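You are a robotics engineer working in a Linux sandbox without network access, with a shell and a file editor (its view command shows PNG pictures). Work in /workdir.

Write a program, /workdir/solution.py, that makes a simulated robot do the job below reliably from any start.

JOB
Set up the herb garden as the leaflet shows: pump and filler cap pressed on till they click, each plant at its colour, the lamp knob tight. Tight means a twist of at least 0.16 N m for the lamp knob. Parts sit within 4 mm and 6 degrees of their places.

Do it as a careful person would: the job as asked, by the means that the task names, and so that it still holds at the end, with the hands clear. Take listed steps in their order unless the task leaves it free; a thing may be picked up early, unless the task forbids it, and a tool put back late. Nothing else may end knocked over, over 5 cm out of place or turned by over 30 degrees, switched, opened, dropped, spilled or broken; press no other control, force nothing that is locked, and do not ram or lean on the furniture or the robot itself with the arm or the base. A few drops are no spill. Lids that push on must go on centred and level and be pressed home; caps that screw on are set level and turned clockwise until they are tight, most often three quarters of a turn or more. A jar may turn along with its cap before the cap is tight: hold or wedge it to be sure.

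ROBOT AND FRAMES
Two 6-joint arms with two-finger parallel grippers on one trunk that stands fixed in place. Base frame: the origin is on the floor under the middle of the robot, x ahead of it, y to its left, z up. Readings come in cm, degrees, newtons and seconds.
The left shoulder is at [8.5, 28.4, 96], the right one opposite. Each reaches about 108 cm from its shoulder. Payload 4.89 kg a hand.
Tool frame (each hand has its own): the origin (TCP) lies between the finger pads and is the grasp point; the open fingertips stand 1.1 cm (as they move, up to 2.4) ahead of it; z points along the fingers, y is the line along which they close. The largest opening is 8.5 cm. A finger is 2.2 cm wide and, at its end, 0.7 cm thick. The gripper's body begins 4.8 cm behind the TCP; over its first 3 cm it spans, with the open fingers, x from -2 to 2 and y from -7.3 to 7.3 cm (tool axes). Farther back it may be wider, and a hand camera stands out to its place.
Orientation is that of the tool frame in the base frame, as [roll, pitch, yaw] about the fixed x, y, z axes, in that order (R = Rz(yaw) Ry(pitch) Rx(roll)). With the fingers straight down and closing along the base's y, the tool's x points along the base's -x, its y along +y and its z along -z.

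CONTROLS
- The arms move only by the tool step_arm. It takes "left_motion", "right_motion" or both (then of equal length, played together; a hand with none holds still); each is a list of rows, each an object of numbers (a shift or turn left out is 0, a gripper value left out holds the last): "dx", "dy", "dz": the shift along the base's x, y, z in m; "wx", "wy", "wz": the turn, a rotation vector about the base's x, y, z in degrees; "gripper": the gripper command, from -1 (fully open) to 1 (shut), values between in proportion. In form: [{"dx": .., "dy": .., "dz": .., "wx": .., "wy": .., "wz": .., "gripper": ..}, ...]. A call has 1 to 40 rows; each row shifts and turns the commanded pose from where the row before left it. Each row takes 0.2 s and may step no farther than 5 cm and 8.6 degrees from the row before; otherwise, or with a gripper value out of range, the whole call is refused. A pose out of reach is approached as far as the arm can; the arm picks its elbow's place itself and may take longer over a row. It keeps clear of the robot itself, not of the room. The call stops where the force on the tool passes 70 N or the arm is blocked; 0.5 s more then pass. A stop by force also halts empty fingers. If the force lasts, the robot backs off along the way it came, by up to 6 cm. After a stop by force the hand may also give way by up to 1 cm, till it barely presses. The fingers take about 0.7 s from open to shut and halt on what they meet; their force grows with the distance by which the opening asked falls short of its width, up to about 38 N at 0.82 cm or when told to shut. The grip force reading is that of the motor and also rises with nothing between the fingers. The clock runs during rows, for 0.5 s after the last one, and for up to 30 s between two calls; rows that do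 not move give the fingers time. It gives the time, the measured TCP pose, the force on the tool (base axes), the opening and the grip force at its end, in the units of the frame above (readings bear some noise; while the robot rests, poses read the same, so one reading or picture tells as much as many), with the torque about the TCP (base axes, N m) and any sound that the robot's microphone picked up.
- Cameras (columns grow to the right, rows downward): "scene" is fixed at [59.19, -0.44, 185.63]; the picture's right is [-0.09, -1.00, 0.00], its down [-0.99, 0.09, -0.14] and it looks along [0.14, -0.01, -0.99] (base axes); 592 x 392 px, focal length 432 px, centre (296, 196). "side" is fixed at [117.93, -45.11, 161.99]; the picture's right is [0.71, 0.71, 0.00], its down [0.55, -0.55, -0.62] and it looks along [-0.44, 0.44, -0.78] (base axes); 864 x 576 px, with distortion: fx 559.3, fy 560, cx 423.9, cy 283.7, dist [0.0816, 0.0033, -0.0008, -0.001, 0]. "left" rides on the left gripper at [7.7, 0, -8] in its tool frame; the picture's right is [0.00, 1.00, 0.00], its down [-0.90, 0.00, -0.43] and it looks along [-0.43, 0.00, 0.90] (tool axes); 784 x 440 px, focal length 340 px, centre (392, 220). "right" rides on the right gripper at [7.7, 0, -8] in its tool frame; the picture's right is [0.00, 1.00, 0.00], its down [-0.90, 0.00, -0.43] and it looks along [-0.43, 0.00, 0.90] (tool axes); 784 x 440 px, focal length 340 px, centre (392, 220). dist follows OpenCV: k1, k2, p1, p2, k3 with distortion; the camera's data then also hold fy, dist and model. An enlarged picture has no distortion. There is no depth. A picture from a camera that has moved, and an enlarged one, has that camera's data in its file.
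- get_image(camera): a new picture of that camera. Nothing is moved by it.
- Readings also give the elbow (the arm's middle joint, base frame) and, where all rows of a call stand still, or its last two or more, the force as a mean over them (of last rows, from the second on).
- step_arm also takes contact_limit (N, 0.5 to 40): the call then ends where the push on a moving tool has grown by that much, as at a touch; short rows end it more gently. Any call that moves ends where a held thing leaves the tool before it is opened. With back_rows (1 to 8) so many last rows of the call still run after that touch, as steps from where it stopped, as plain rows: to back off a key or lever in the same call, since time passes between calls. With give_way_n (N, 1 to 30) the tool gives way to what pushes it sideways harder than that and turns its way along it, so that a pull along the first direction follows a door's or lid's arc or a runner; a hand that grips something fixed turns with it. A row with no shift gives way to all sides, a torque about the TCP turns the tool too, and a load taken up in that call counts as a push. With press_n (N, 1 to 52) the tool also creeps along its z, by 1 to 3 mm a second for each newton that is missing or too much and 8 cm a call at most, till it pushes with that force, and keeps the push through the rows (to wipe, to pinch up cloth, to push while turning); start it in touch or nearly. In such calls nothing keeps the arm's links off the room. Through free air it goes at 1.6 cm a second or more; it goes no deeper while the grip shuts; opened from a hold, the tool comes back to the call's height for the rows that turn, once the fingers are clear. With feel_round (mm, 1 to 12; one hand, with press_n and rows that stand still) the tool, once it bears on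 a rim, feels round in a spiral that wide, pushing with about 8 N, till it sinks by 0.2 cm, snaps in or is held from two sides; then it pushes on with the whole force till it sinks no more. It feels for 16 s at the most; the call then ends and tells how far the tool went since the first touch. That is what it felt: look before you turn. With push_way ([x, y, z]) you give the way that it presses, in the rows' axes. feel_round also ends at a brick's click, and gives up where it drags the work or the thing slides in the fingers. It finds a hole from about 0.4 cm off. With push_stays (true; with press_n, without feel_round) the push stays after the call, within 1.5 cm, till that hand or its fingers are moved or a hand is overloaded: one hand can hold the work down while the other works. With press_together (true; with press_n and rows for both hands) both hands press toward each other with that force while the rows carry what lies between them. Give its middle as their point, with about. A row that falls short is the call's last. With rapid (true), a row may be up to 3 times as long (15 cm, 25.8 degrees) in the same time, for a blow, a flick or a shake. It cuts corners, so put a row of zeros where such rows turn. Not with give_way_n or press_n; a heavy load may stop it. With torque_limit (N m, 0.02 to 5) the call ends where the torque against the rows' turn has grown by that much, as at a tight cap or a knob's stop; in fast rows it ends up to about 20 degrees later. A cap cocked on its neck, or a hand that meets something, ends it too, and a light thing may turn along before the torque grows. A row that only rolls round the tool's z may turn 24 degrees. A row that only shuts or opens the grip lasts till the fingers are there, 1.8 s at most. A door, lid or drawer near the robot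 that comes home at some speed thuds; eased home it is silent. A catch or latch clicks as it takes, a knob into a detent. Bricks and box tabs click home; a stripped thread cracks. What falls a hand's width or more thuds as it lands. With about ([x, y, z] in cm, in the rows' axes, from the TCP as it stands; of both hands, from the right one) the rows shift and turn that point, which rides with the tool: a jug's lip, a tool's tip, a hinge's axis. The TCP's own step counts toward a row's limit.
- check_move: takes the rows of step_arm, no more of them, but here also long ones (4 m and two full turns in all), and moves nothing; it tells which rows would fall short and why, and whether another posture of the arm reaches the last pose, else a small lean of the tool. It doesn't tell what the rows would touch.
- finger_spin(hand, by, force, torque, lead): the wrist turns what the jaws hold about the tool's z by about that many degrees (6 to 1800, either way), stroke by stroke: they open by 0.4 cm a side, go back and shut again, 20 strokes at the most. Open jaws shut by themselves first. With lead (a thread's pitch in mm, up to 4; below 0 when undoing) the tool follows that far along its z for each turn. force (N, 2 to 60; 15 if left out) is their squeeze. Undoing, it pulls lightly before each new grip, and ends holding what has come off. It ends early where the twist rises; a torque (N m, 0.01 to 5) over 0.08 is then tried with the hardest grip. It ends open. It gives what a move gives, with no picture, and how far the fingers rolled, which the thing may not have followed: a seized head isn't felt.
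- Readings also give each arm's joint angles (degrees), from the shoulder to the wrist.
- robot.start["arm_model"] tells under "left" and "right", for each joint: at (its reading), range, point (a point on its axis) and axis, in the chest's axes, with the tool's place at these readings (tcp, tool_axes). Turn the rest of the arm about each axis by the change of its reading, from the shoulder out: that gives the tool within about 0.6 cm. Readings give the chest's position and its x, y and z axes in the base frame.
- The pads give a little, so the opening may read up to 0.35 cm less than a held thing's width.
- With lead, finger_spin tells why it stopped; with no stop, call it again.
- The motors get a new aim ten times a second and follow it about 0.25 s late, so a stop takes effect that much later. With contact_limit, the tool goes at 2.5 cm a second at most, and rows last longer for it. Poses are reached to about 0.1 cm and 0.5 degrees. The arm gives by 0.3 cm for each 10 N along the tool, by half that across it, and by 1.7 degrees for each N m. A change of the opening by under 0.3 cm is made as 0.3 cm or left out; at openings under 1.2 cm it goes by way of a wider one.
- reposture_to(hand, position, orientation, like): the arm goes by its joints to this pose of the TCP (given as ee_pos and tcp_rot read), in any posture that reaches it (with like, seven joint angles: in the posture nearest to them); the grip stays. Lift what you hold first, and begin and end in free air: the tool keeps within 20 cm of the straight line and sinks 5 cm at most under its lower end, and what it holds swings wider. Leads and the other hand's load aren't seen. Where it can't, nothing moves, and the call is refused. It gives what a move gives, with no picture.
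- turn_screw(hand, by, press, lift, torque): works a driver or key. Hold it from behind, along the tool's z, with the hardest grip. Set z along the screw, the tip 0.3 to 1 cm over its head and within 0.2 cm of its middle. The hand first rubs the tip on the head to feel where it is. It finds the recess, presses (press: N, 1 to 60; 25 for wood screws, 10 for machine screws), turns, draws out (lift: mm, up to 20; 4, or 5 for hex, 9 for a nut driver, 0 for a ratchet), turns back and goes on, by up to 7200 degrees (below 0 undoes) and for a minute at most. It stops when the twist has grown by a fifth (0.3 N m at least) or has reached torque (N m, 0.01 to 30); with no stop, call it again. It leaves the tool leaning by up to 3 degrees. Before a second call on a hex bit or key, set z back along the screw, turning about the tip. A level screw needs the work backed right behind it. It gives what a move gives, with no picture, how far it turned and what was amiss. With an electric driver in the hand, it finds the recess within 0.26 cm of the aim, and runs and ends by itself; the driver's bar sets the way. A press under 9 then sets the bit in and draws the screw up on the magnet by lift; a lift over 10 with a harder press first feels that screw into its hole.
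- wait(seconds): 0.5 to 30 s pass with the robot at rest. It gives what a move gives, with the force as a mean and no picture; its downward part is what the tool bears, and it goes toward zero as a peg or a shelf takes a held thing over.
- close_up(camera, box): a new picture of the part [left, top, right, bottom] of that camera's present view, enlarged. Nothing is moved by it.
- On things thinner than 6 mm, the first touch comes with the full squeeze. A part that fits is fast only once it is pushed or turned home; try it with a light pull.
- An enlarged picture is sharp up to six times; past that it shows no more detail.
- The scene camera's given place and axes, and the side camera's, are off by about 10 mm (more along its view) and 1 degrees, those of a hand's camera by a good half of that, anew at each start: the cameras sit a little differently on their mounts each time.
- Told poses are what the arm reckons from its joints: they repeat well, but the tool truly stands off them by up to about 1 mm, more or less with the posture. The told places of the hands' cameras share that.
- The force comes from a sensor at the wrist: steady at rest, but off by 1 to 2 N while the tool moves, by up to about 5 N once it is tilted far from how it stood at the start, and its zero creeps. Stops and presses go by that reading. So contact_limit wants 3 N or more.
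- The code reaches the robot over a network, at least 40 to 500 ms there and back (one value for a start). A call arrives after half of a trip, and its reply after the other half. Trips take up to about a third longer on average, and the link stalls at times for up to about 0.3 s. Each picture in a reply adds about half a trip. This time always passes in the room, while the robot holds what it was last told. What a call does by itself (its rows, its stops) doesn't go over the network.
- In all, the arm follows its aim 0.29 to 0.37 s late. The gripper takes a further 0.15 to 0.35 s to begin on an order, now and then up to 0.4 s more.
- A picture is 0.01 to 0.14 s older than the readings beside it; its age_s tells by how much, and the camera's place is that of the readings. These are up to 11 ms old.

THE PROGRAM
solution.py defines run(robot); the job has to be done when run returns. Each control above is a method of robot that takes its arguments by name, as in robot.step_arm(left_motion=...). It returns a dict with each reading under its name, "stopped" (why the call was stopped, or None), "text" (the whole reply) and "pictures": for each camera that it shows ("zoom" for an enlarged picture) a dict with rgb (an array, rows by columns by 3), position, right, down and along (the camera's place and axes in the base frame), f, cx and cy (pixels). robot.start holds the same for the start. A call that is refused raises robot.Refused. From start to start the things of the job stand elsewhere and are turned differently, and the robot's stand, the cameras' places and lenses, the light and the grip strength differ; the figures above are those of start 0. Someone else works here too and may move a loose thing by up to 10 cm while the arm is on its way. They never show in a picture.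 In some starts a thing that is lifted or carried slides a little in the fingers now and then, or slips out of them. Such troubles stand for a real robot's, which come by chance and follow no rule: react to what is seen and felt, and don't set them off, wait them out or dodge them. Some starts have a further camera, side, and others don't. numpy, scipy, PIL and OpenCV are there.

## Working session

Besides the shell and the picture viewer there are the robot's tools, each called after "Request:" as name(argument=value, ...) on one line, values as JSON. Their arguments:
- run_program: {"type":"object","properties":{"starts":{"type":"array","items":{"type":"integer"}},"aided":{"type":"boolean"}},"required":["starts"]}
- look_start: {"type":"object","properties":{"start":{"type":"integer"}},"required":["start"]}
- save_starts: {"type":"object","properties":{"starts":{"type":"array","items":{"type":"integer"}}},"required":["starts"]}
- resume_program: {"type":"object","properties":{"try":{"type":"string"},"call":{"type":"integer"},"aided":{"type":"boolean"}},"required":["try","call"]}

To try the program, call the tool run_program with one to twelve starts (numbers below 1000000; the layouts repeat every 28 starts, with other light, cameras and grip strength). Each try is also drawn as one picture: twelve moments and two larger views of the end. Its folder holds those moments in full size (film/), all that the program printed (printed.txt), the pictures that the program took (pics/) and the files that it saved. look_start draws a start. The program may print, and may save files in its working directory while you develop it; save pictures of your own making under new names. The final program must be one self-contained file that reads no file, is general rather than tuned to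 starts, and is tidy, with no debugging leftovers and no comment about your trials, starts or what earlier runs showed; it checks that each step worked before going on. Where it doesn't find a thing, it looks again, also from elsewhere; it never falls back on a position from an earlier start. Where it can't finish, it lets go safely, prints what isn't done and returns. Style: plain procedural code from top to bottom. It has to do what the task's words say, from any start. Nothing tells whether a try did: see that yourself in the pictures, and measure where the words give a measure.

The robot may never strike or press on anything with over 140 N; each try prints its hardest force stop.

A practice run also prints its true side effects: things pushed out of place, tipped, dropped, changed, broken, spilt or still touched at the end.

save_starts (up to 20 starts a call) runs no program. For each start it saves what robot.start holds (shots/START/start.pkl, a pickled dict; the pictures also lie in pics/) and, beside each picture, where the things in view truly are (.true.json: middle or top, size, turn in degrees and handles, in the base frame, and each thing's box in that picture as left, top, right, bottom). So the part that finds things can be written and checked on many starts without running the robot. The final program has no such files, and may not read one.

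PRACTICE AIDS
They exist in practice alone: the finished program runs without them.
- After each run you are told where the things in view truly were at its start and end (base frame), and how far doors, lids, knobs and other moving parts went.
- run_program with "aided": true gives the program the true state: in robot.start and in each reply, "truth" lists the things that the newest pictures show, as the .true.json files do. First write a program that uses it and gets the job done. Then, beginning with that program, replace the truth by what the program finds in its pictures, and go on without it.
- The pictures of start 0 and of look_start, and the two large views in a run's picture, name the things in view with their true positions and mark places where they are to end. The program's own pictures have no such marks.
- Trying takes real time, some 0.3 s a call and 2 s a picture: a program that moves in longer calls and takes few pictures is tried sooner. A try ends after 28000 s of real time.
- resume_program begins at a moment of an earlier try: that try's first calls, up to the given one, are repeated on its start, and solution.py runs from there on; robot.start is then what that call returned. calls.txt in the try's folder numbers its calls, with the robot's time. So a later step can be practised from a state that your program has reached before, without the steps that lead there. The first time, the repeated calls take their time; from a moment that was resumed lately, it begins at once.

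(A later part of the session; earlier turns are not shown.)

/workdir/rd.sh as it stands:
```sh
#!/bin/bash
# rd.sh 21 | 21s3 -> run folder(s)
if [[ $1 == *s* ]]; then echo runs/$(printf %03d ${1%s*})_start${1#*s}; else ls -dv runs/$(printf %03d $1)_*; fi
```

```bash
cd /workdir && sed -n 742,775p solution.py; echo ......; sed -n 1050,1400p solution.py
```

```text
    pixels = project(view, outline(name, things[name])).astype(np.float32)
    return cv2.remap(view["free"], pixels[None], None, cv2.INTER_NEAREST).mean()


def view_of(view, name, everything=False):
    """The view without what may hide the thing or be taken for it, or without everything else that is known."""
    def away(other):
        return np.hypot(*(things[other][:3, 3] - eye(view))[:2])

    others = [other for other in things if other not in carriers(name) and things[other][2, 3] + 6 > floor_of(name)]
    view = without(view, [other for other in others if everything or other in riders(name) or away(other) < away(name)])
    if stands_on.get(name) == "tank" and floor_of(name) < TABLE_HEIGHT + 2:
        # The walls on the camera's side hide what lies on the tank's bottom.
        for x, y, hx, hy, _, foot, top in SOLIDS["tank"][:4]:
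            if carry(inverse(things["tank"]), eye(view)) @ (x, y, 0) > x * x + y * y:
                fill(view["free"], project(view, carry(things["tank"], slab(2 * hx, 2 * hy, foot, top, x=x, y=y))), 0)
    return view


def locate(view, name, reach=3.5):
    """Look for the thing within reach of where it was. If the view shows it, note its place."""
    look, floor, before, clear = LOOKS[kind(name)], floor_of(name), things[name], view_of(view, name)
    turns = [Z] * (kind(name) in PERIODS and name != "post" or fallen(before))
    if name == "lamp" and name in stands_on:
        turns.append(before[:3, 1])
    pose, share = fit([clear], look, before, [X, Y], turns, floor)
    # The lamp's slots fit about as well one slot aside, so a loose lamp is always searched for by its whole shape.
    loose_lamp = name == "lamp" and name not in stands_on
    if loose_lamp or share < (0.6 if fallen(before) else LEAST_SHARES.get(kind(name), 0.8)):
        poses = spins(name, before, 180 if reach > 5 or kind(name) == "basil" and not fallen(before) else 10)
        score, pose = search(view_of(view, name, reach > 5), look, poses, (reach, reach), floor, ground_of(name))[0]
        pose, share = fit([clear], look, pose, [X, Y], turns, floor)
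        if share < (0.7 if score < LEAST_SCORES.get(kind(name), 0.35) else 0.3 * (view["camera"] in mounts)):
            return False
......
        if gap > 0.05:
            costs[index] = 1.5 / min(gap, 2.0) + 0.5 / min(spare, 2.0) + abs(heading(pose)) / 200
            costs[index] += abs(heading(pose) - heading(tool(hand))) / 400 + 10 * abs(pose[2, 1])
    return costs.min(), int(np.argmin(costs))


def rough_grips(name):
    """Grips from above, lengthwise or askew, on a short part that has fallen over. They only serve to move it."""
    body, middle = outline(name, things[name]), middle_of(name, things[name])
    for yaw in range(-135, 136, 15):
        across = upright((0, 0, 0), yaw)[:3, 1]
        low, high = np.percentile((body - middle) @ across, (0, 100))
        if abs(things[name][:3, 2] @ across) > 0.35 and high - low < 6:
            pose = backed(pointing(middle + across * (low + high) / 2, yaw, 0), fingertip(high - low) - 0.5)
            yield 10 + high - low, inverse(things[name]) @ pose, high - low


def grips(name, goal):
    """The ways to grip a part that is to go to the goal: each a cost, the tool's pose in the part's frame, a width."""
    x, widths, height, bearing, _, leans = GRIPS[kind(name)]
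    if name == "knob" and goal[2, 3] > TABLE_HEIGHT + SHOULDER:
        leans = (0,)
    elif fallen(things[name]):
        bearings = (0.9, 0.5, 0.15, -0.2) if name == "post" else (0.9, 0.5, 0.15)
        return [(2 * (0.9 - bearing) + abs(abs(lean) % 90 - 45) / 30 + rank,
                 backed(pointing(up * Z, yaw, lean), fingertip(width) - bearing), width)
                for lean in range(-165, 180, 15) for yaw, width in widths.items() if yaw % 90 == 0
                for rank, up in enumerate(HOLDS.get(kind(name), ())) for bearing in bearings] + list(rough_grips(name))
    # Leaned far, the hand takes the post lower down, or its foot would lie outside the camera's picture.
    ups = [min(height + bearing * np.cos(lean) + 1.1 * np.sin(lean), 8.2 / max(np.sin(lean), 0.1))
           for lean in np.radians(leans)]
    # A post that is taken askew turns its block a little, so that is a last resort.
    return [(abs(lean - leans[0]) / 15 + abs(yaw) / 30 + 20 * (name == "post" and yaw % 90 > 0),
             backed(pointing((x, 0, up), yaw, lean), fingertip(width) - bearing), width)
            for lean, up in zip(leans, ups) for yaw, width in widths.items()]


def opening_for(name, width):
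    """How wide the fingers open to take the part. They need not pass the leaves of a plant that lies on its side."""
    return width + min(GRIPS[kind(name)][4], 1.4 if fallen(things[name]) else np.inf)


def picks(hand, name, goal):
    """The grips with which the hand can take the part where it is: each a cost, grip, tool pose and width."""
    found, others = [], others_than(name)
    starts = alike(things[name], 45 if kind(name) == "basil" and fallen(things[name]) else PERIODS.get(kind(name), 15))
    for cost, grip, width in grips(name, goal):
        poses, balls = [pose @ grip for pose in starts], hand_balls(opening_for(name, width))
        more, index = best_of(hand, poses, balls, others, floor_of(name), max(sunk.get(name, 0), 0) + 1.5)
        if more < np.inf:
            found.append((cost + more, grip, poses[index], width))
    return sorted(found, key=lambda entry: entry[0])


def choose_grip(hand, name, goal, depth, options=None):
    """The best of the picks, if any, with which the hand can bring the part to the goal: its tool pose and width."""
    best, least = None, np.inf
    for cost, grip, pose, width in picks(hand, name, goal) if options is None else options:
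        # The lamp may droop in the fingers, and it then takes more reach to hold it level.
        if cost + 1 < least and (name != "lamp" or slack(hand, goal @ grip) > 3):
            places = [place @ grip for place in fitting(name, goal)]
            balls, floor = hand_balls(width + GRIPS[kind(name)][4]), goal[2, 3] + depth
            cost += best_of(hand, places, balls, others_than(name), floor, max(depth, 0) + 2)[0]
            if cost < least:
                best, least = (pose, width), cost
    return best


def hands_for(name):
    """Both hands, first the one on the part's side."""
    return sorted(SIDES, key=lambda hand: -SIDES[hand] * things[name][1, 3])


def choose_hand(name, goal, depth):
    """A hand, if any, that can take the part and bring it to the goal."""
    return next((hand for hand in hands_for(name) if choose_grip(hand, name, goal, depth)), None)


def see(hand, name):
    """Take a picture and measure the thing and what it stands on. Gives how far it is from where it was thought."""
    before = things[name]
    view = look_around(hand)
    for other in carriers(name) if now.pop("just found", None) != name else []:
        view = find(hand, other, view)
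    return distance(before, things[name])


def take_hold(hand, name, goal, depth):
    """Look at the part from just above, go down to it and shut the fingers on it. Gives the grip and width."""
    settled = False
    for _ in range(5):
        choice = choose_grip(hand, name, goal, depth)
        if not choice:
            raise Trouble(f"the {hand} hand has no room or reach to grip the {name}")
        pose, width = choice
        above, opening = raised(hand, backed(pose, 8), 0), opening_for(name, width)
        if settled and distance(tool(hand), above) < 3:
            break
        if abs(now[hand + "_width"] - opening) > 0.3:
            set_opening(hand, opening)
        travel(hand, above)
        settled = see(hand, name) < 1.5
    travel(hand, backed(pose, 5), rest=0)
    if move(hand, [pose], stride=0.3, rest=2, contact_limit=7)["stopped"]:
        raise Trouble(f"the fingers met something on their way down to the {name}")
    set_opening(hand, width - 0.45 if kind(name) == "dome" else 0)
    if abs(now[hand + "_width"] - width) > (1.3 if kind(name) == "basil" or fallen(things[name]) else 0.35):
        set_opening(hand, opening)
        raise Trouble(f"the fingers did not close on the {name}")
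    grip = inverse(tool(hand)) @ things[name]
    if name not in WIDE and abs(grip[1, 2]) < 0.35:
        # The pads bring a slim part to their middle and line it up.
        grip = frame(grip[:3, 3] * (1, 0, 1), np.degrees(np.arctan2(grip[0, 2], grip[2, 2])) * Y)
        grip = grip @ frame(turn=90 * Z * (name == "post" and width < 1.7))
    return grip, width


def pick_up(hand, name, goal, depth):
    grip, width = take_hold(hand, name, goal, depth)
    held[hand] = {"name": name, "grip": grip, "first grip": grip, "width": min(width, now[hand + "_width"]),
                  "origin": (stands_on.pop(name, None), things.pop(name), sunk.get(name, 0))}
    move(hand, [shifted(tool(hand), (max(sunk.pop(name, 0), 0) + 1.2) * Z)], stride=0.8)


def part_pose(hand):
    return tool(hand) @ held[hand]["grip"]


def measure_grip(hand, view):
    """See how the part sits in the fingers: it may have slid or turned along the pads. A dome shows too faintly."""
    name, across, pads = held[hand]["name"], tool(hand)[:3, 1], carry(tool(hand), 1.5 * Z)
    if kind(name) == "dome" or fallen(part_pose(hand)):
        return
    look, spin, taken = LOOKS[kind(name)], [Z] * (name in WIDE), tool(hand) @ held[hand]["first grip"]
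    pose, share = fit([view], look, taken, [X, Y] + [Z] * (name == "knob"), spin, leeway=0.4)
    tries = []
    # The camera looks along the post, so its foot may seem in place even when it has slid far.
    if share < 0.75 or distance(pose, taken) > 0.2 or name == "post":
        tries = [(pose, [X, Y], 0.08), (part_pose(hand), [X, Y, Z], 0.12)]
        tries += [(turned(shifted(taken, -drop * Z), pitch * across, pads), [X, Y, Z], 0.12)
                  for drop in np.arange(0, 3.7 if name == "post" else 1.3, 0.6) for pitch in (-6, 0, 6)]
    for start, shifts, handicap in tries:
        slid, more = fit([view], look, start, shifts, [X, Y] + spin, leeway=0.4, pivot=pads)
        way, lean = carry(slid @ inverse(taken), pads) - pads, (slid - taken)[:3, 2]
        possible = abs(way @ across) < 0.5 and abs(lean @ across) < 0.14 and (name in ("knob", "post") or way[2] < 0.3)
        more -= handicap + max(np.linalg.norm(lean) - 0.15, 0)
        if possible and more > share:
            pose, share = slid, more
    if share > 0.5:
        held[hand]["grip"] = inverse(tool(hand)) @ pose


def tool_for(hand, goal, depth):
    """The best tool pose that has the held part at the goal."""
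    name = held[hand]["name"]
    poses = [pose @ inverse(held[hand]["grip"]) for pose in fitting(name, goal)]
    cost, index = best_of(hand, [shifted(pose, 0.5 * Z) for pose in poses], hand_balls(now[hand + "_width"] + 1),
                          things, goal[2, 3] + depth, max(depth, 0) + 0.5)
    if cost == np.inf:
        raise Trouble(f"there is no room or reach to set the {name} in its place")
    return poses[index]


def hover(hand, carrier, place, depth, height):
    """Hold the part this high over its place and measure both. Gives the tool pose that has the part in its place."""
    if held[hand]["origin"][0] == carrier == "lamp":
        # A knob that was taken on its stud may hang on the thread, and would pull the post out if it were lifted.
        return tool_for(hand, goal_on(carrier, place), depth)
    for _ in range(4):
        above = raised(hand, shifted(tool_for(hand, goal_on(carrier, place), depth), height * Z), 0)
        before = goal_on(carrier, place)
        travel(hand, above)
        view = picture(hand)
        measure_grip(hand, view)
        if held[hand]["name"] in KEYED or carrier == "lamp" and locate(view, carrier, 1):
            break
        find(hand, carriers(carrier)[0], view)
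        if distance(tool(hand), above) < 1 and distance(before, goal_on(carrier, place)) < 1:
            break
    goal = tool_for(hand, goal_on(carrier, place), depth)
    if distance(tool(hand), shifted(goal, height * Z)) > 3:
        travel(hand, raised(hand, shifted(goal, height * Z), 0))
    return goal


def lower(hand, goal, height, force=4):
    """Come down on the goal from this height till the part touches. Gives how much too high it then stands."""
    move(hand, [shifted(goal, height * Z)], stride=1.5, rest=2)
    way = [shifted(goal, (height - 0.1) * Z), shifted(goal, -0.7 * Z)]
    if not move(hand, way, stride=max(0.12, height / 32), contact_limit=force)["stopped"]:
        raise Trouble("it met nothing at its place")
    return tool(hand)[2, 3] - goal[2, 3]


def lower_in(hand, goal, height):
    """Lower the part into a hole. The post's foot would stick if it were dragged over a rim, so it taps round."""
    if held[hand]["name"] != "post" or height < 3:
        return lower(hand, goal, height)
    for ahead, aside in sorted(itertools.product(range(-3, 4), range(-1, 2)), key=np.linalg.norm):
        high = lower(hand, shifted(goal, 0.35 * (ahead * np.cross(goal[:3, 1], Z) + aside * goal[:3, 1])), height, 8)
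        if high < height - 1.5:
            return high
        move(hand, [shifted(tool(hand), 0.8 * Z)])
    raise Trouble("it did not go in")


def press(hand, force, **options):
    """Push the part down with this force, then ease off."""
    play(hand, [{}] * 10, press_n=force, push_way=[0, 0, -1], **options)
    move(hand, [shifted(tool(hand), 0.025 * force * Z)], stride=0.3)


def feel_in(hand, goal, allowed):
    """Feel round on a rim for the way in. The part may end no more than so much too high."""
    press(hand, 9, feel_round=4)
    if tool(hand)[2, 3] - goal[2, 3] > allowed:
        raise Trouble("it did not go in")


def let_go(hand):
    """Open the fingers and draw the hand back."""
    part = held.pop(hand)
    set_opening(hand, min(now[hand + "_width"], part["width"]) + GRIPS[kind(part["name"])][4])
    move(hand, [backed(tool(hand), 3), raised(hand, backed(tool(hand), 8), 0)], stride=1.5, rest=2)


def set_down(hand, carrier, pose, depth):
    """Set the held part down at this pose: on the table, or so deep in the carrier."""
    name = held[hand]["name"]
    travel(hand, raised(hand, shifted(tool_for(hand, pose, depth), (max(depth, 0) + 2.5) * Z), 0))
    measure_grip(hand, picture(hand))
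    goal = tool_for(hand, pose, depth)
    if lower_in(hand, goal, max(depth, 0) + 1.2) > 0.6 * depth > 1:
        feel_in(hand, goal, 0.6 * depth)
    put_on(name, carrier, pose, depth)
    let_go(hand)


def shoves(name):
    """The ways in which shut fingers can slide a part into the open, pushing it from behind or dragging it by its top.

    Each is a merit, a hand, the tool pose to begin at, the shift, and whether it drags."""
    x, y, _, _, _, foot, top = SOLIDS[kind(name)][0]
    middle, others = carry(things[name], (x, y, (foot + top) / 2)), others_than(name)
    whole, rolls = part_balls(name, things[name]), 40 < tilt_of(things[name]) < 160
    body = whole[outline(name, np.eye(4))[:, 2] <= top]
    for way in disc(1, 0)[::2]:
        room = clearance(None, [frame(way * step) for step in (2, 4, 6)], body, others)
        if room.min() < 0.1 or not table["front"] + 6 < middle[0] + 6 * way[0] < max(FARTHEST, middle[0] - 2):
            continue
        behind = np.r_[middle[:2], floor_of(name) + 0.5] + way * (((whole[:, :3] - middle) @ way).min() - 1.7)
        crest = np.r_[middle[:2], body[:, 2].max() + 0.3] + way * (not rolls)
        # A part that can roll is best dragged along its axis.
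        awkward = 1.5 + 8 * rolls * abs(np.cross(way, things[name][:3, 2])[2])
        for drags, hand, yaw, lean in itertools.product((0, 1), SIDES, range(-120, 121, 15), (0, 20, -20, 40)):
            start = backed(pointing((crest if drags else behind) + 0.02 * abs(lean) * Z, yaw, lean), fingertip(0))
            poses = [shifted(start, way * step - 0.4 * drags * Z) for step in range(8 - drags)] + [backed(start, 8)]
            if min(slack(hand, pose) for pose in poses[-2:] + [start]) > 1:
                gap = clearance(hand, poses, hand_balls(0), others).min()
                merit = min(room[-1], 4) + 4 * min(gap, 1) - abs(lean) / 20 - drags * awkward
                yield from [(merit, hand, start, way * (7 - drags), drags)] * bool(gap > 0.05)


def push_clear(name):
    """Slide a part into the open that lies too near other things for a grip."""
    options = sorted(shoves(name), key=lambda option: -option[0])
    if not options:
        raise Trouble(f"there is no room to grip the {name}")
    _, hand, start, shift, drags = options[0]
    set_opening(hand, 0)
    travel(hand, backed(start, 8))
    move(hand, [start], stride=0.4, contact_limit=4)
    force = {"press_n": 4, "push_way": [0, 0, -1]} if drags else {"contact_limit": 8}
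    move(hand, [tool(hand)] * 6 + [shifted(tool(hand), shift)], stride=0.4, **force)
    move(hand, [backed(tool(hand), 8)], stride=1.5)
    things[name] = shifted(things[name], 0.7 * shift)
    raise Lost("it was slid into the open")


def make_ready(name, goal, depth):
    """Move a part that cannot go straight to the goal to a free spot of the table: nearer, or turned more upright."""
    start = (stands_on.get(name), things[name], sunk.get(name, 0))
    options = {hand: picks(hand, name, upright(TABLE_HEIGHT * Z)) for hand in hands_for(name)}
    points = np.random.uniform((table["front"] + 6, -40), (FARTHEST, 40), (250, 2))
    spots = [upright((x, y, TABLE_HEIGHT)) for x, y in points]
    gaps = clearance(None, spots, np.array([(0, 0, 1, 0)]), others_than(name))
    costs = [60 / np.clip(gap, 0.1, 12) + np.hypot(spot[0, 3] - 65, spot[1, 3]) / 10 for spot, gap in zip(spots, gaps)]
    spots = [spots[index] for index in np.argsort(costs)[:30]]
    ways = [(spot, goal, depth) for spot in spots if name != "post"]
    if fallen(things[name]):
        lying = [shifted(pose, middle_of(name, pose) * (-1, -1, 0)) for pose in resting(name, np.zeros(3))]
        ways += [(place @ pose, *((goal, depth) if name == "post" else (spot, 0))) for spot in spots[:16]
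                 for place in alike(spot, 45) for pose in lying if 40 < tilt_of(pose) < 140]
        # As a last resort, a part that lies hemmed in is laid in the open as it is.
        lowest = outline(name, things[name])[:, 2].min()
        as_it_is = shifted(things[name], -np.r_[middle_of(name, things[name])[:2], lowest])
        hemmed_in = not any(pick[0] < 10 for hand in options for pick in options[hand])
        ways += [(spot @ as_it_is, None, 0) for spot in spots if hemmed_in]
    for pose, onward, onward_depth in ways:
        low, body = TABLE_HEIGHT - pose[2, 3], part_balls(name, pose)
        if body[:, 0].min() < table["front"] + 2 or clearance(None, [np.eye(4)], body, others_than(name))[0] < 1:
            continue
        hand = next((hand for hand in options if choose_grip(hand, name, pose, low, options[hand])), None)
        put_on(name, None, pose, low)
        leads_on = hand and (onward is None or choose_hand(name, onward, onward_depth))
        put_on(name, *start)
        if leads_on:
            pick_up(hand, name, pose, low)
            return set_down(hand, None, pose, low)
    push_clear(name)


def preview(hand, name, carrier, place):
    """Measure a part's place with the empty hand, since the camera will not see it once the part is in the hand."""
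    for _ in range(3):
        before = goal_on(carrier, place)
        choice = name == "lamp" and choose_grip(hand, name, before, 0)
        if choice:
            travel(hand, raised(hand, shifted(before @ inverse(things[name]) @ choice[0], Z), 0))
        else:
            look_at(hand, things["tank"][:3, 3] + TANK_TOP * Z, 26)
        view = find(hand, carriers(carrier)[0], picture(hand))
        if choice:
            things["post"] = fit([view], LOOKS["post"], things["post"], [X, Y], floor=before[2, 3] - 3)[0]
        if distance(before, goal_on(carrier, place)) < 1:
            return


def fetch(name, carrier, place, depth):
    """Pick the part up with a hand that can bring it to its place, and give that hand."""
    for _ in range(4):
        hand = choose_hand(name, goal_on(carrier, place), depth)
        if hand:
            break
        make_ready(name, goal_on(carrier, place), depth)
    else:
        raise Trouble(f"no hand can bring the {name} to its place")
    if name in KEYED:
        set_opening(hand, max(GRIPS[name][1].values()) + GRIPS[name][4])
        preview(hand, name, carrier, place)
    pick_up(hand, name, goal_on(carrier, place), depth)
    return hand


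def recover(hand, name, homes):
    """Find a part that has left the fingers or is not where it was."""
    if hand in held:
        homes = homes + [held[hand]["origin"]]
        things[name] = part_pose(hand)
        let_go(hand)
    spot = np.r_[middle_of(name, things[name])[:2], TABLE_HEIGHT]
```

```bash
cd /workdir && sed -n 1400,1647p solution.py; ls runs/063_start176/pics | grep png | tail -32 | tr '\n' ' '; cat mont.py
```

```text
    spot = np.r_[middle_of(name, things[name])[:2], TABLE_HEIGHT]
    put_on(name, None, upright(spot), 0)
    set_opening(hand, WIDE_OPEN)
    if find_fallen(hand, name, spot, homes):
        return
    for view in lookouts():
        pose = search_table(view, name, 3)
        if pose is not None and find_fallen("left" if pose[1, 3] > 0 else "right", name, middle_of(name, pose), homes):
            return
    put_on(name, None, upright(spot), 0)
    raise Trouble("it was not found again")


def sits(hand, name):
    """Whether the part is seen where it has been put. It may take more than one look, above all for a clear dome."""
    for yaw in (40, -40, 0):
        view = picture(hand)
        locate(view, carriers(name)[0], 1)
        goal = things[name]
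        if kind(name) == "dome":
            if fit([view_of(view, name)], LOOKS["dome"], goal, [X, Y], floor=floor_of(name), leeway=0.3)[1] > 0.35:
                return True
        elif locate(view, name, 1.5):
            return distance(goal, things[name]) < 0.9
        look_at(hand, goal[:3, 3], 22, yaw)
    return False


def install(name, carrier, place, depth, height, seat):
    """Bring a part to its place on the carrier, seat it, and see that it sits there."""
    lost, seated = False, name not in FASTENED
    for attempt in range(8):
        try:
            if lost:
                recover(now["hand"], name, [(carrier, goal_on(carrier, place), depth)])
                lost = False
                if seated and distance(things[name], goal_on(carrier, place)) < 0.6 and tilt_of(things[name]) < 6:
                    return put_on(name, carrier, goal_on(carrier, place), depth)
                seated = name not in FASTENED
            elif attempt:
                move(now["hand"], [raised(now["hand"], tool(now["hand"]), tool(now["hand"])[2, 3] + 3)], stride=1.0)
                if held:
                    measure_grip(now["hand"], picture(now["hand"]))
                if held and attempt % 2 == 0:
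                    set_down(now["hand"], *held[now["hand"]]["origin"])
            hand = now["hand"] if held else fetch(name, carrier, place, depth)
            seat(hand, hover(hand, carrier, place, depth, height), depth)
            seated = True
            put_on(name, carrier, goal_on(carrier, place), depth)
            let_go(hand)
            if sits(hand, name) or name == "deck":
                return
            raise Lost("it is not seen at its place")
        except Trouble as trouble:
            lost = lost or isinstance(trouble, Lost)
            print(f"{name}: {trouble}")
    raise Trouble(f"the {name} could not be put in its place")

# ---------------------------------------------------------------- the steps

KNOB_TORQUE, PITCH_MM = 0.25, 1


def click_on(hand, goal, _):
    """Press the part on till it clicks."""
    clicks = now["clicks"]
    high = lower(hand, goal, 2.0, 6)
    if high < 0.5:
        press(hand, 32)
    if now["clicks"] == clicks:
        press(hand, 38, feel_round=4)
    if now["clicks"] == clicks:
        raise Trouble("it did not click")


def set_in(hand, goal, depth):
    """Lower the part into its place. Where it comes down on the rim, feel round for the way in."""
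    if lower_in(hand, goal, depth + 0.6) > 0.4:
        feel_in(hand, goal, min(0.9, 0.7 * depth))


def fit_pump():
    install("pump", "tank", frame(SEAT_TOP * Z), 0, 9.5, click_on)


def fit_deck():
    place = frame(LEDGE * Z)
    for _ in range(3):
        install("deck", "tank", place, 0, 2.8, lambda hand, goal, _: set_in(hand, goal, TANK_TOP - LEDGE))
        things["deck"], share = fit([picture(now["hand"])], LOOKS["deck"], things["deck"], [X, Y, Z], [X, Y, Z])
        if share > 0.8 and tilt_of(things["deck"]) < 0.8 and abs(things["deck"][2, 3] - TABLE_HEIGHT - LEDGE) < 0.25:
            break
    else:
        raise Trouble("the deck does not lie flat in the tank")
    # From here on the tank is measured by the deck's rings.
    del things["pump"], stands_on["pump"], stands_on["deck"]
    things["deck"] = upright((*things["deck"][:2, 3], TABLE_HEIGHT + LEDGE), yaw_of(things["deck"]))
    put_on("tank", "deck", things["deck"] @ inverse(place), 0)


def reach_to_stud(hand, tank):
    """The hand's spare reach where it holds the knob straight over the post of a tank that stands there."""
    return slack(hand, pointing(carry(tank, (SOCKET_X, 0, SOCKET_FLOOR + STUD_TOP + 4)), 0, 0))


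def free_spot():
    """The best free place to which the tank can slide, so that a hand reaches straight down onto its post."""
    start, balls, others = things["tank"], part_balls("tank", np.eye(4)), others_than("deck")
    spots = [upright((x, y, TABLE_HEIGHT), yaw) for x in np.arange(table["front"] + 8, start[0, 3] + 1, 1.0)
             for y in start[1, 3] + np.arange(-8, 8.1, 1.0) for yaw in (-8, 0, 8)]
    spots = [spot for spot in spots if max(reach_to_stud(hand, spot) for hand in SIDES) > 1]
    costs = [3 * (reach_to_stud("right", spot) < 1) + 4 / np.clip(gap, 0.1, 3) + distance(start, spot) / 10
             + abs(yaw_of(spot)) / 20 for spot, gap in zip(spots, clearance(None, spots, balls, others))]
    need = min(0.5, clearance(None, [start], balls, others)[0] - 0.1)
    for index in np.argsort(costs)[:200]:
        for corner in (start, shifted(start, -5 * X), shifted(spots[index], 8 * X)):
            if clearance(None, between(start, [corner, spots[index]], 1, 2), balls, others).min() > need:
                return corner, spots[index]
    raise Trouble("there is no room to bring the tank within reach")


def pull_tank():
    """Slide the tank nearer by the deck's neck: the knob can only be turned from straight above."""
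    for _ in range(4):
        if max(reach_to_stud(hand, things["tank"]) for hand in SIDES) > 0.3:
            return
        try:
            goal = free_spot()[1] @ frame(LEDGE * Z)
            hand = choose_hand("deck", goal, 0) or now["hand"]
            grip, width = take_hold(hand, "deck", goal, 0)
            way = [pose @ frame(LEDGE * Z) @ inverse(grip) for pose in free_spot()]
            held[hand] = {"name": "deck", "grip": grip, "width": width}
            move(hand, way, stride=0.5, swing=1.5, contact_limit=15)
        except Trouble as trouble:
            print(f"tank: {trouble}")
        hand = now["hand"]
        if held:
            relocate("deck", upright((*part_pose(hand)[:2, 3], TABLE_HEIGHT + LEDGE), yaw_of(part_pose(hand))))
            let_go(hand)
        see(hand, "deck")
    raise Trouble("the tank could not be brought within reach")


def fit_cap():
    install("cap", "deck", frame(CAP_FOOT * Z), 0, 3.5, click_on)


def fit_baskets():
    for number, ((x, y), _) in enumerate(RINGS, 1):
        install(f"basket {number}", "deck", frame((x, y, DECK_TOP - FLANGE)), FLANGE, FLANGE + 2, set_in)


def fit_plants():
    depth = BASKET_TOP - PLUG_FOOT
    for plant, colour in (("basil", "purple"), ("rosemary", "green"), ("seed plug", "orange")):
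        baskets = [f"basket {number}" for number, ring in enumerate(RINGS, 1) if ring[1] == colour]
        for number, basket in enumerate(baskets, 1):
            install(f"{plant} {number}", basket, frame(PLUG_FOOT * Z), depth, depth + 1.5, set_in)


def fit_domes():
    for number, ((x, y), _) in enumerate([ring for ring in RINGS if ring[1] == "orange"], 1):
        install(f"dome {number}", "deck", frame((x, y, DECK_TOP)), 0, 4, lambda hand, goal, _: set_in(hand, goal, 2.0))


def fit_post():
    yaw = (yaw_of(things["block"]) + 45) % 90 - 45
    look_at("right", things["block"][:3, 3] + 8 * Z, 30, yaw)
    view = find("right", "block", picture("right"))
    poses = [things["block"] @ upright(HOLDER_FLOOR * Z, yaw) for yaw in (0, 90)]
    shares = [fit([view], LOOKS["post"], pose, [X, Y], floor=floor_of("post"), leeway=0.3)[1] for pose in poses]
    things["post"] = poses[int(np.argmax(shares))]
    depth = TANK_TOP - SOCKET_FLOOR
    install("post", "tank", frame((SOCKET_X, 0, SOCKET_FLOOR)), depth, depth + 3.5, set_in)


def fit_lamp():
    install("lamp", "post", frame(SHOULDER * Z), 0, 4.0, lambda hand, goal, _: set_in(hand, goal, STUD_TOP - SHOULDER))


def screw_on(hand, goal, _):
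    """Set the knob on the stud and turn it till it is down and stays put under the full twist."""
    grip, unloaded = held[hand]["grip"], now[hand + "_wrist_force"][2]
    lower(hand, goal, 1.8)
    for options in ({}, {"feel_round": 3}):
        press(hand, 7, **options)
        if tool(hand)[2, 3] - goal[2, 3] < 0.82:
            break
    else:
        # A light pull tells whether the thread has taken it all the same.
        move(hand, [shifted(tool(hand), 0.9 * Z)], stride=0.2, rest=4)
        if now[hand + "_wrist_force"][2] > unloaded - 2:
            raise Trouble("it did not go onto the stud")
        press(hand, 7)
    knob, stops = part_pose(hand), 0
    for count in range(12):
        reply = command("finger_spin", hand=hand, by=720, force=20, torque=KNOB_TORQUE, lead=PITCH_MM)
        seen, share = fit([picture(hand)], LOOKS["knob"], knob, [X, Y, Z])
        if share < 0.5 and count == 0:
            raise Lost("it came off the stud")
        knob = seen if share >= 0.5 else part_pose(hand)
        down = knob[2, 3] - (goal @ grip)[2, 3] < 0.3
        stops = stops + 1 if down and "torque asked" in str(reply["stopped"]) else 0
        now["tight"] = stops >= 2 and reply["fingers rolled"] < 20
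        if now["tight"]:
            return
        move(hand, [upright(knob[:3, 3], yaw_of(goal @ grip)) @ inverse(grip)], stride=0.3, rest=2)


def fit_knob():
    install("knob", "lamp", frame(HUB_TOP * Z), 0, 5.0, screw_on)
    if not now["tight"]:
        raise Trouble("the knob did not get tight")


def withdraw(hand):
    """Put back what the hand still holds and park it. Failing that, lower the load till it touches, and let go."""
    try:
        if hand in held:
            set_down(hand, *held[hand]["origin"])
        park(hand)
    except Trouble as trouble:
        print(f"{hand} hand: {trouble}")
        if held.pop(hand, None):
            move(hand, [shifted(tool(hand), (TABLE_HEIGHT - tool(hand)[2, 3]) * Z)], stride=0.4, contact_limit=5)
            set_opening(hand, now[hand + "_width"] + 1.5)
        move(hand, [raised(hand, backed(tool(hand), 8), 0)], stride=1.5)


STEPS = [("finding the parts", survey), ("the pump", fit_pump), ("the deck", fit_deck),
         ("bringing the tank within reach", pull_tank), ("the filler cap", fit_cap), ("the baskets", fit_baskets),
         ("the plants", fit_plants), ("the domes", fit_domes), ("the post", fit_post), ("the lamp", fit_lamp),
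         ("the knob", fit_knob)]


def run(robot):
    for known in (now, things, stands_on, sunk, held, gains, mounts, levels, table):
        known.clear()
    now.update(robot.start, robot=robot, hand="right", clicks=0)
    for index, (_, step) in enumerate(STEPS):
        try:
            step()
        except Exception as trouble:  # Whatever went wrong, the hand still has to let go and get clear.
            print(f"Stopped: {trouble}. Not done: {', '.join(what for what, _ in STEPS[index:])}.")
            break
    else:
        print("The herb garden is set up.")
    withdraw(now["hand"])
156_left.png 158_left.png 165_left.png 171_left.png 173_left.png 180_left.png 185_left.png 187_left.png 194_left.png 200_left.png 202_left.png 209_left.png 214_left.png 216_left.png 223_left.png 228_left.png 231_left.png 240_left.png 243_left.png 245_left.png 248_left.png 250_left.png 252_left.png 255_scene.png 257_left.png 260_left.png 262_left.png 265_left.png 268_right.png 271_right.png 273_right.png 276_right.png import sys, cv2, numpy as np
def montage(files, out, cols=3, scale=1.0, labels=None):
    ims=[cv2.imread(f) if isinstance(f,str) else f for f in files]
    h=max(i.shape[0] for i in ims); w=max(i.shape[1] for i in ims)
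    rows=(len(ims)+cols-1)//cols
    M=np.zeros((rows*h,cols*w,3),np.uint8)
    for k,i in enumerate(ims):
        i=i.copy()
        lab = labels[k] if labels else (files[k][-28:] if isinstance(files[k],str) else str(k))
        cv2.putText(i,lab,(4,14),0,0.5,(0,255,255),1)
        M[(k//cols)*h:(k//cols)*h+i.shape[0],(k%cols)*w:(k%cols)*w+i.shape[1]]=i
    if scale!=1: M=cv2.resize(M,None,fx=scale,fy=scale,interpolation=cv2.INTER_AREA)
    cv2.imwrite(out,M)
if __name__=='__main__':
    montage(sys.argv[4:],sys.argv[1],int(sys.argv[2]),float(sys.argv[3]))
```

```bash
cd /workdir && cd runs/063_start176/pics && python3 /workdir/mont.py /workdir/v/b.png 3 0.7 228_left.png 231_left.png 240_left.png 243_left.png 245_left.png 248_left.png 250_left.png 252_left.png 257_left.png; cd /workdir; sed -n 185,205p runs/063_start176/calls.txt; cat build.py; cat dev.py | head -120
```

```text
185 465.1 s step_arm
186 467.1 s step_arm
187 472.2 s step_arm
188 472.3 s get_image
189 474.9 s step_arm
190 482.3 s step_arm
191 483.6 s step_arm
192 486.2 s step_arm
193 486.3 s get_image
194 491.9 s step_arm
195 492.0 s get_image
196 494.8 s step_arm
197 499.3 s step_arm
198 501.6 s step_arm
199 503.3 s step_arm
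200 504.9 s step_arm
201 507.3 s step_arm
202 509.0 s step_arm
203 511.7 s step_arm
204 511.8 s get_image
205 518.1 s step_arm
"""build.py [dev [last=N] [from=RUN:LABEL] [exp=file]]"""
import sys,glob,pickle,zlib,base64
src=''.join(open(f).read() for f in sorted(glob.glob('src/*.py')))
if len(sys.argv)>1:
    o=dict(a.split('=') for a in sys.argv[2:]); res=''
    if 'from' in o:
        run,label=o['from'].split(':'); d=__import__('subprocess').getoutput('./rd.sh '+run); s=pickle.load(open(d+'/saved.pkl','rb'))
        label=int(label) if label.isdigit() else label
        n,state=s[label]; res=base64.b64encode(zlib.compress(pickle.dumps((int(o.get('step',label)) if 'step' in o else label,n,state,s['model'])))).decode(); print('resume',d,'call',n)
    src+=f"\nRESUME={res!r}\nLAST={o.get('last')}\nSKIP=[{o.get('skip','')}]\nDROPS={ {k.replace('_',' '):float(v) for k,v in (x.split(':') for x in o.get('drop','').split(',') if x)} }\n"+open('dev.py').read()+(open(o['exp']).read() if 'exp' in o else '')
open('solution.py','w').write(src); compile(src,'s','exec')


# ================================================================ DEV HOOKS
import pickle, time, traceback, base64, zlib
_truth = []
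_log = open('log.txt', 'w'); _t0 = time.time(); _n = [0]; _pics = []; _drawn = {}
STATE = ('things', 'stands_on', 'sunk', 'held', 'gains', 'mounts', 'levels', 'table')
_quiet = [0]
def log(*a):
    if _quiet[0]: return
    _print('[%d %.0f]' % (_n[0], time.time() - _t0), *a, file=_log); _log.flush()
def r_(v, k=2): return ' '.join(('%.' + str(k) + 'f') % x for x in np.ravel(v))
def P_(p): return '(%s y%.1f t%.1f)' % (r_(p[:3, 3]), yaw_of(p), tilt_of(p))
class Counted:
    def __init__(s, robot): s.r = robot; s.start = robot.start; s.Refused = robot.Refused
    def __getattr__(s, name):
        def call(**kw):
            try: r = getattr(s.r, name)(**kw)
            except s.r.Refused as e:
                log('REFUSED', name, e); raise
            _n[0] += 1
            if name == 'get_image':
                for t in r.get('truth') or []:
                    if not any(k['name'] == t['name'] and np.linalg.norm(np.subtract(k['centre'], t['centre'])) < 0.6 for k in _truth):
                        _truth.append(t); log('    TRUTH', t['name'], t['centre'], t['yaw'], 'tilt', t['tilt'])
            if name not in ('get_image', 'close_up'):
                h = kw.get('hand') or ('left' if 'left_motion' in kw else 'right')
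                opts = {k: v for k, v in kw.items() if not k.endswith('motion') and k != 'push_way'}
                T = frame(r[h + '_ee_pos']); T[:3, :3] = Rotation.from_euler('xyz', r[h + '_tcp_rot'], degrees=True).as_matrix()
                extra = [l for l in r['text'].split('\n') if l and not l.startswith(('left_', 'right_', 'chest', 't:')) and 'joints allow' not in l]
                log('  .', name if name != 'step_arm' else len(kw.get(h + '_motion')), h[0], r_(T[:3, 3]), 'y%.1f l%.1f' % (heading(T), 180 - tilt_of(T)), 'F', r_(r[h + '_wrist_force'], 1), 'M', r_(r[h + '_wrist_torque']), 'w', r[h + '_width'], opts or '', ' / '.join(extra))
            return r
        return call
def _wrap(name, after):
    f = globals()[name]
    def g(*a, **k):
        r = f(*a, **k); after(r, *a, **k); return r
    globals()[name] = g
def _key(look): return next((k for k, v in LOOKS.items() if v is look), None) or next((kind(h['name']) for h in held.values()), '?')
def _after_view(v, camera, shown):
    v['id'] = _n[0]
    _pics.append(dict(id=_n[0], camera=camera, jpg=cv2.imencode('.png', np.asarray(shown['rgb']))[1], shown={k: x for k, x in shown.items() if k != 'rgb'},
                      now={k: x for k, x in now.items() if k.startswith(('left_', 'right_'))}, state=pickle.dumps({k: globals()[k] for k in STATE}), drawn=_drawn.setdefault(_n[0], [])))
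def _after_fit(r, views, look, pose, *a, **k):
    log('    fit', _key(look), _score.pop() if _score else '', P_(r[0]), 'q%.2f' % r[1], 'd', r_(r[0][:3, 3] - pose[:3, 3]))
    _drawn[views[0]['id']].append((_key(look), r[0], k.get('floor', a[2] if len(a) > 2 else 0)))
_depth = [0]; _score = []; _search = search
def search(view, look, poses, reach, *a, **k):
    _depth[0] += 1; r = _search(view, look, poses, reach, *a, **k); _depth[0] -= 1
    if not _depth[0]:
        _score[:] = ['s%.2f' % r[0][0]]
        if reach[0] > 5 or r[0][0] < LEAST_SCORES.get(_key(look), 0.35): log('    SEARCH', _key(look), 'reach', reach[0], _score.pop(), P_(r[0][1]))
    return r
_wrap('make_view', _after_view); _wrap('fit', _after_fit)
_wrap('lower', lambda r, *a, **k: log('  lower: high by %.2f' % r))
_wrap('install', lambda r, name, *a, **k: (log('INSTALLED', name, r_(now.pop('off', [0,0,0,2]))), checkpoint(name)))
_wrap('measure_grip', lambda r, h, v: log('  grip', r_(held[h]['grip'][:3, 3]), 'part', P_(part_pose(h))))
_wrap('take_hold', lambda r, h, name, *a, **k: log('  HOLD', name, r_(tool(h)[:3, 3]), 'y%.0f l%.0f' % (heading(tool(h)), 180 - tilt_of(tool(h))), 'slack %.1f' % slack(h, tool(h)), 'w', now[h + '_width']))
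_relocate = relocate
def relocate(name, pose):
    if distance(things[name], pose) > 2 and 'right' in mounts and _n[0] > 44 and name != 'deck' and 'find_fallen' not in [f.name for f in traceback.extract_stack()]: log('MOVED', name, r_(things[name][:2, 3], 1), '->', r_(pose[:2, 3], 1))
    _relocate(name, pose)
_play = play
def play(hand, rows, **options):
    name = held[hand]['name'] if hand in held else None
    if name in DROPS and len(rows) > 7 and not options and 'origin' in held[hand] and max(abs(r.get('dx', 0)) + abs(r.get('dy', 0)) + abs(r.get('dz', 0)) for r in rows) > 0.015:
        k = int(DROPS.pop(name) * (len(rows) - 3)); log('DROP', name, 'row', k, 'of', len(rows))
        rows = rows[:k + 2]; rows[max(k - 2, 0)]['gripper'] = float(np.clip(1 - 2 * (now[hand + '_width'] + 0.9) / 8.5, -1, 1))
        command('step_arm', **{hand + '_motion': rows}); raise Lost('dropped for practice')
    return _play(hand, rows, **options)
_wrap('find_fallen', lambda r, h, name, *a: log('FALLEN', name, r, stands_on.get(name), 'mid', r_(middle_of(name, things[name]), 1), 'tilt %.0f' % tilt_of(things[name]), 'floor %.1f' % floor_of(name)))
_guesses = guesses; _cases = []
def guesses(views, name, spot, homes):
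    _cases.append(pickle.dumps(dict(ids=[v['id'] for v in views], name=name, spot=spot, homes=homes, state={k: globals()[k] for k in STATE}, truth=_truth[-8:])))
    _quiet[0] = 1; t = time.time()
    try: r = sorted(_guesses(views, name, spot, homes), key=lambda e: -e[0])
    finally: _quiet[0] = 0
    log('GUESS', '%.0fs' % (time.time() - t), ' | '.join('%.2f %s %s t%.0f' % (m, c, r_(middle_of(name, p), 1), tilt_of(p)) for m, c, p, d in r[:3]))
    return r
_install = install
def install(name, *a):
    try: return _install(name, *a)
    except Trouble as e:
        if not KEEP or name in KEYED or name in FASTENED: raise
        log('PRINT gave up', name)
        if held: set_down(now['hand'], *held[now['hand']]['origin'])
KEEP = bool(DROPS)
_print = print
def print(*a): log('PRINT', *a); _print(*a)
_saved = {}; _resumed = []
def checkpoint(label):
    _saved[label] = (_n[0], pickle.dumps({k: globals()[k] for k in STATE}))
    log('=====', label, 'call', _n[0], 't', now.get('t'))
def _step(index, step):
    def g():
        if _resumed:
            for k, v in pickle.loads(_resumed.pop()).items(): globals()[k].update(v)
        checkpoint(index)
        try: step()
        except Exception: log(traceback.format_exc()[-600:]); raise
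    return g
_run = run
def run(robot):
    first = 0; _truth.extend(robot.start.get('truth') or [])
    if RESUME:
        first, _n[0], state, model = pickle.loads(zlib.decompress(base64.b64decode(RESUME)))
        for k, v in pickle.loads(state).items(): globals()[k].update(v)
        _resumed.append(state)
        robot.start.setdefault('arm_model', model); now.update(clicks=0, hand='right')
    _saved['model'] = robot.start['arm_model']
    try:
        if 'experiment' in globals():
            now.update(robot.start, robot=Counted(robot)); experiment()
        else:
            STEPS[:] = [(w, _step(i, s)) for i, (w, s) in enumerate(STEPS)]
            STEPS[:] = [s for i, s in enumerate(STEPS) if i not in SKIP and (first if isinstance(first, int) else 0) <= i < (LAST or 99)]
            _run(Counted(robot))
    except Exception:
        log(traceback.format_exc()); _print(traceback.format_exc()[-200:])
    checkpoint('end')
```

View /workdir/v/b.png

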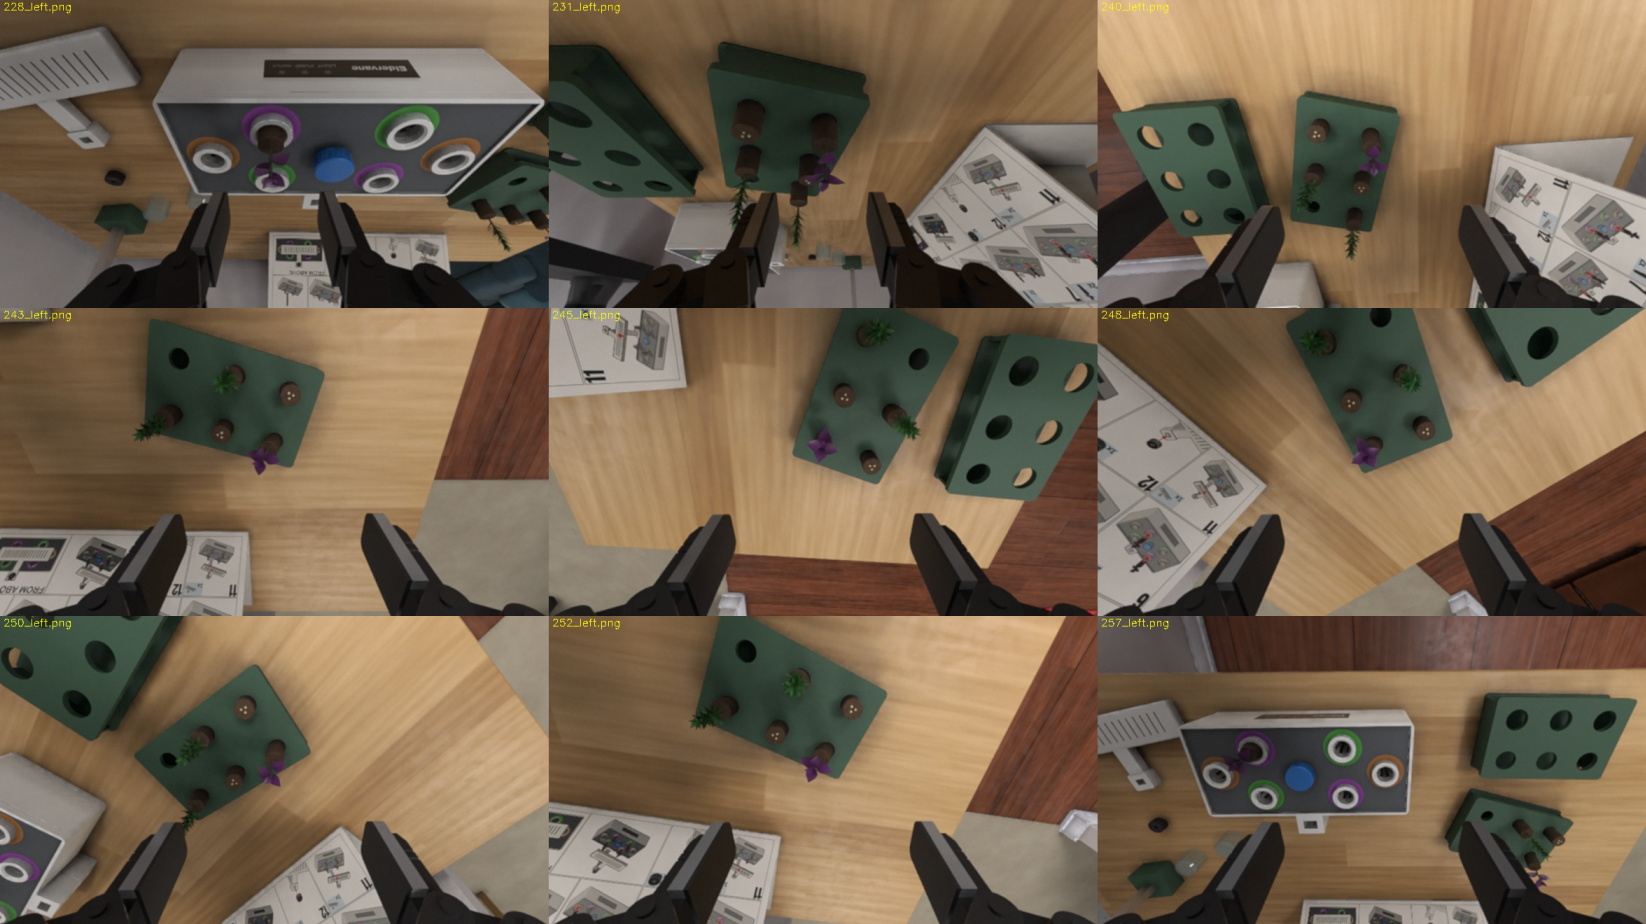

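View /workdir/v/a.png

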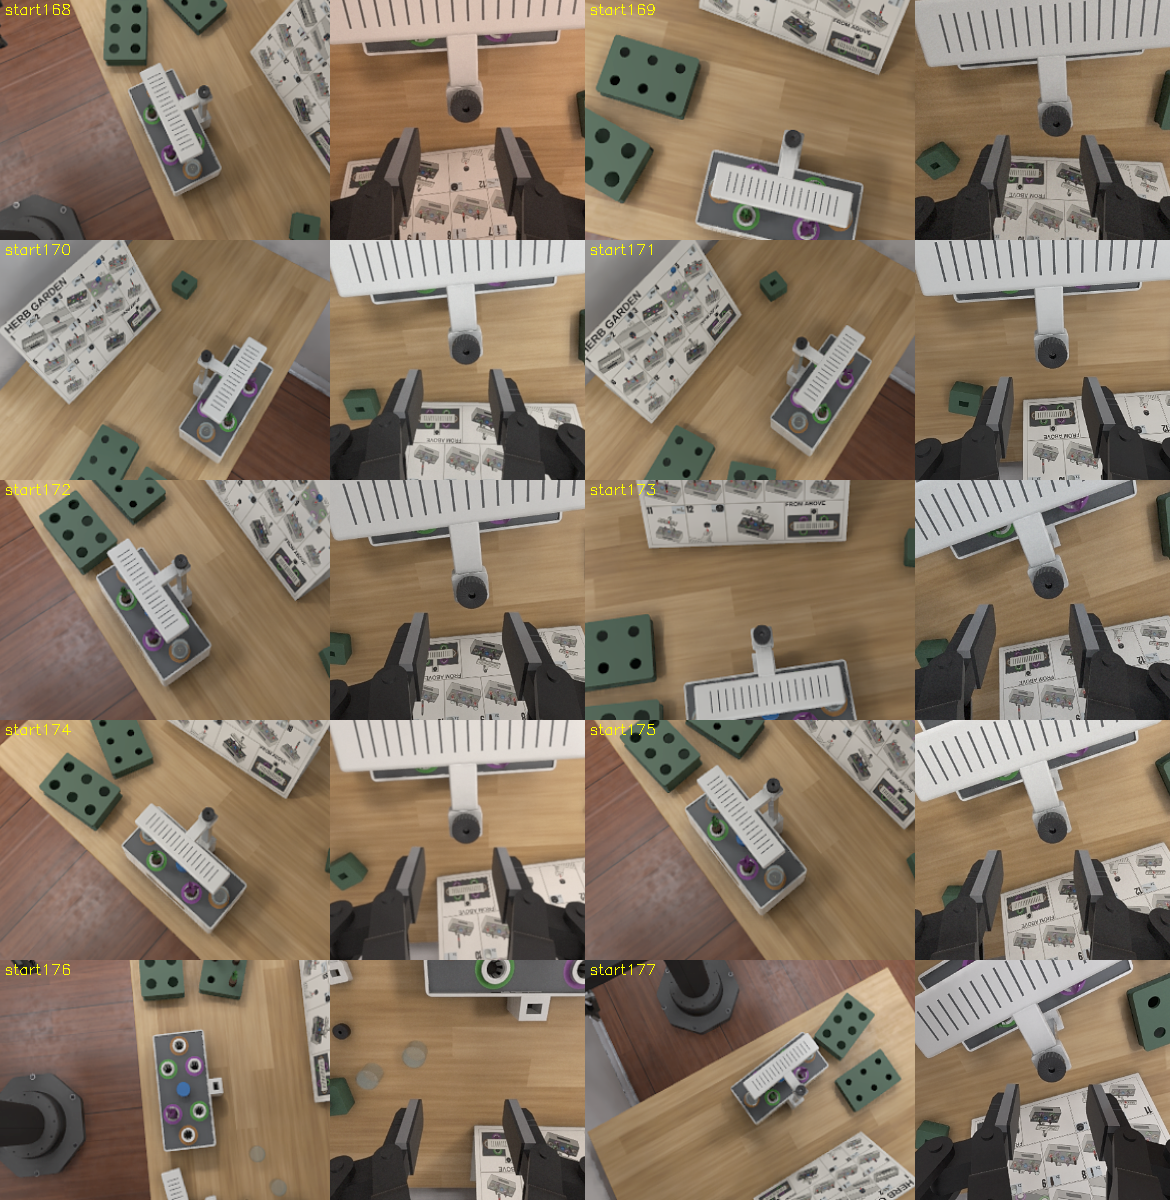

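```bash
cd /workdir && sed -n 120,200p dev.py; cat cs.py; cat lg.sh; python3 build.py dev last=7
```

```text
    checkpoint('end')
    pickle.dump(_saved, open('saved.pkl', 'wb')); pickle.dump(_cases, open('cases.pkl', 'wb')); pickle.dump(_pics, open('views.pkl', 'wb'))

_sits = sits
def sits(hand, name):
    g = things[name]; r = _sits(hand, name)
    now['off'] = np.r_[(inverse(g) @ things[name])[:3, 3], r]
    return r
exec(open('show.py').read().split("if __name__")[0])
import types
_st=pickle.load(open('shots/0/start.pkl','rb'))
def rdir(run): r,s=run.split('s'); return 'runs/%03d_start%s'%(int(r),s)
def case(run,call):
    """views and state of the guess made at this call"""
    R=load(run); cs=[pickle.loads(x) for x in pickle.load(open(rdir(run)+'/cases.pkl','rb'))]
    c=min(cs,key=lambda c:abs(c['ids'][-1]-call)); s=pickle.load(open(rdir(run)+'/saved.pkl','rb'))
    now.update({k:v for k,v in _st.items() if k!='pictures'},robot=types.SimpleNamespace(start=dict(_st,arm_model=s['model'])),hand='right')
    views=[dict(restore(R[i]),id=i) for i in c['ids']]
    for k,v in c['state'].items(): globals()[k].clear(); globals()[k].update(v)
    return c,views
def crop(v,point,items=(),half=14,size=380,mask=False):
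    x,y=project(v,np.array(point,float)); r=half*v['f']/np.linalg.norm(eye(v)-point); k=max(1,int(round(size/2/r)))
    im=cv2.copyMakeBorder(overlay(v,items,k,mask),1500,1500,1500,1500,cv2.BORDER_CONSTANT); x,y=np.clip([x*k+1500,y*k+1500],r*k+1,np.array(im.shape[1::-1])-r*k-2).astype(int); r=int(r*k)
    return cv2.resize(im[y-r:y+r,x-r:x+r],(size,size),interpolation=cv2.INTER_AREA)
#!/bin/bash
# lg.sh RUN from to : log lines between call numbers
awk -v a=$2 -v b=$3 '{ if (match($0,/^\[[0-9]+/)) n=substr($0,2,RLENGTH-1)+0; if (n>=a && n<=b) print }' $(./rd.sh $1)/log.txt | sed -e 's/^\[\([0-9]*\) [0-9]*\] */\1 /' -e 's/ 74.00 / /' -e 's/ y0.0 t0.0)/)/' -e 's/ t0.0)/)/' -e 's/stopped in row/STOP/' -e 's/ hand): the force on the tool changed by/)/' | cut -c1-${4:-150}
```

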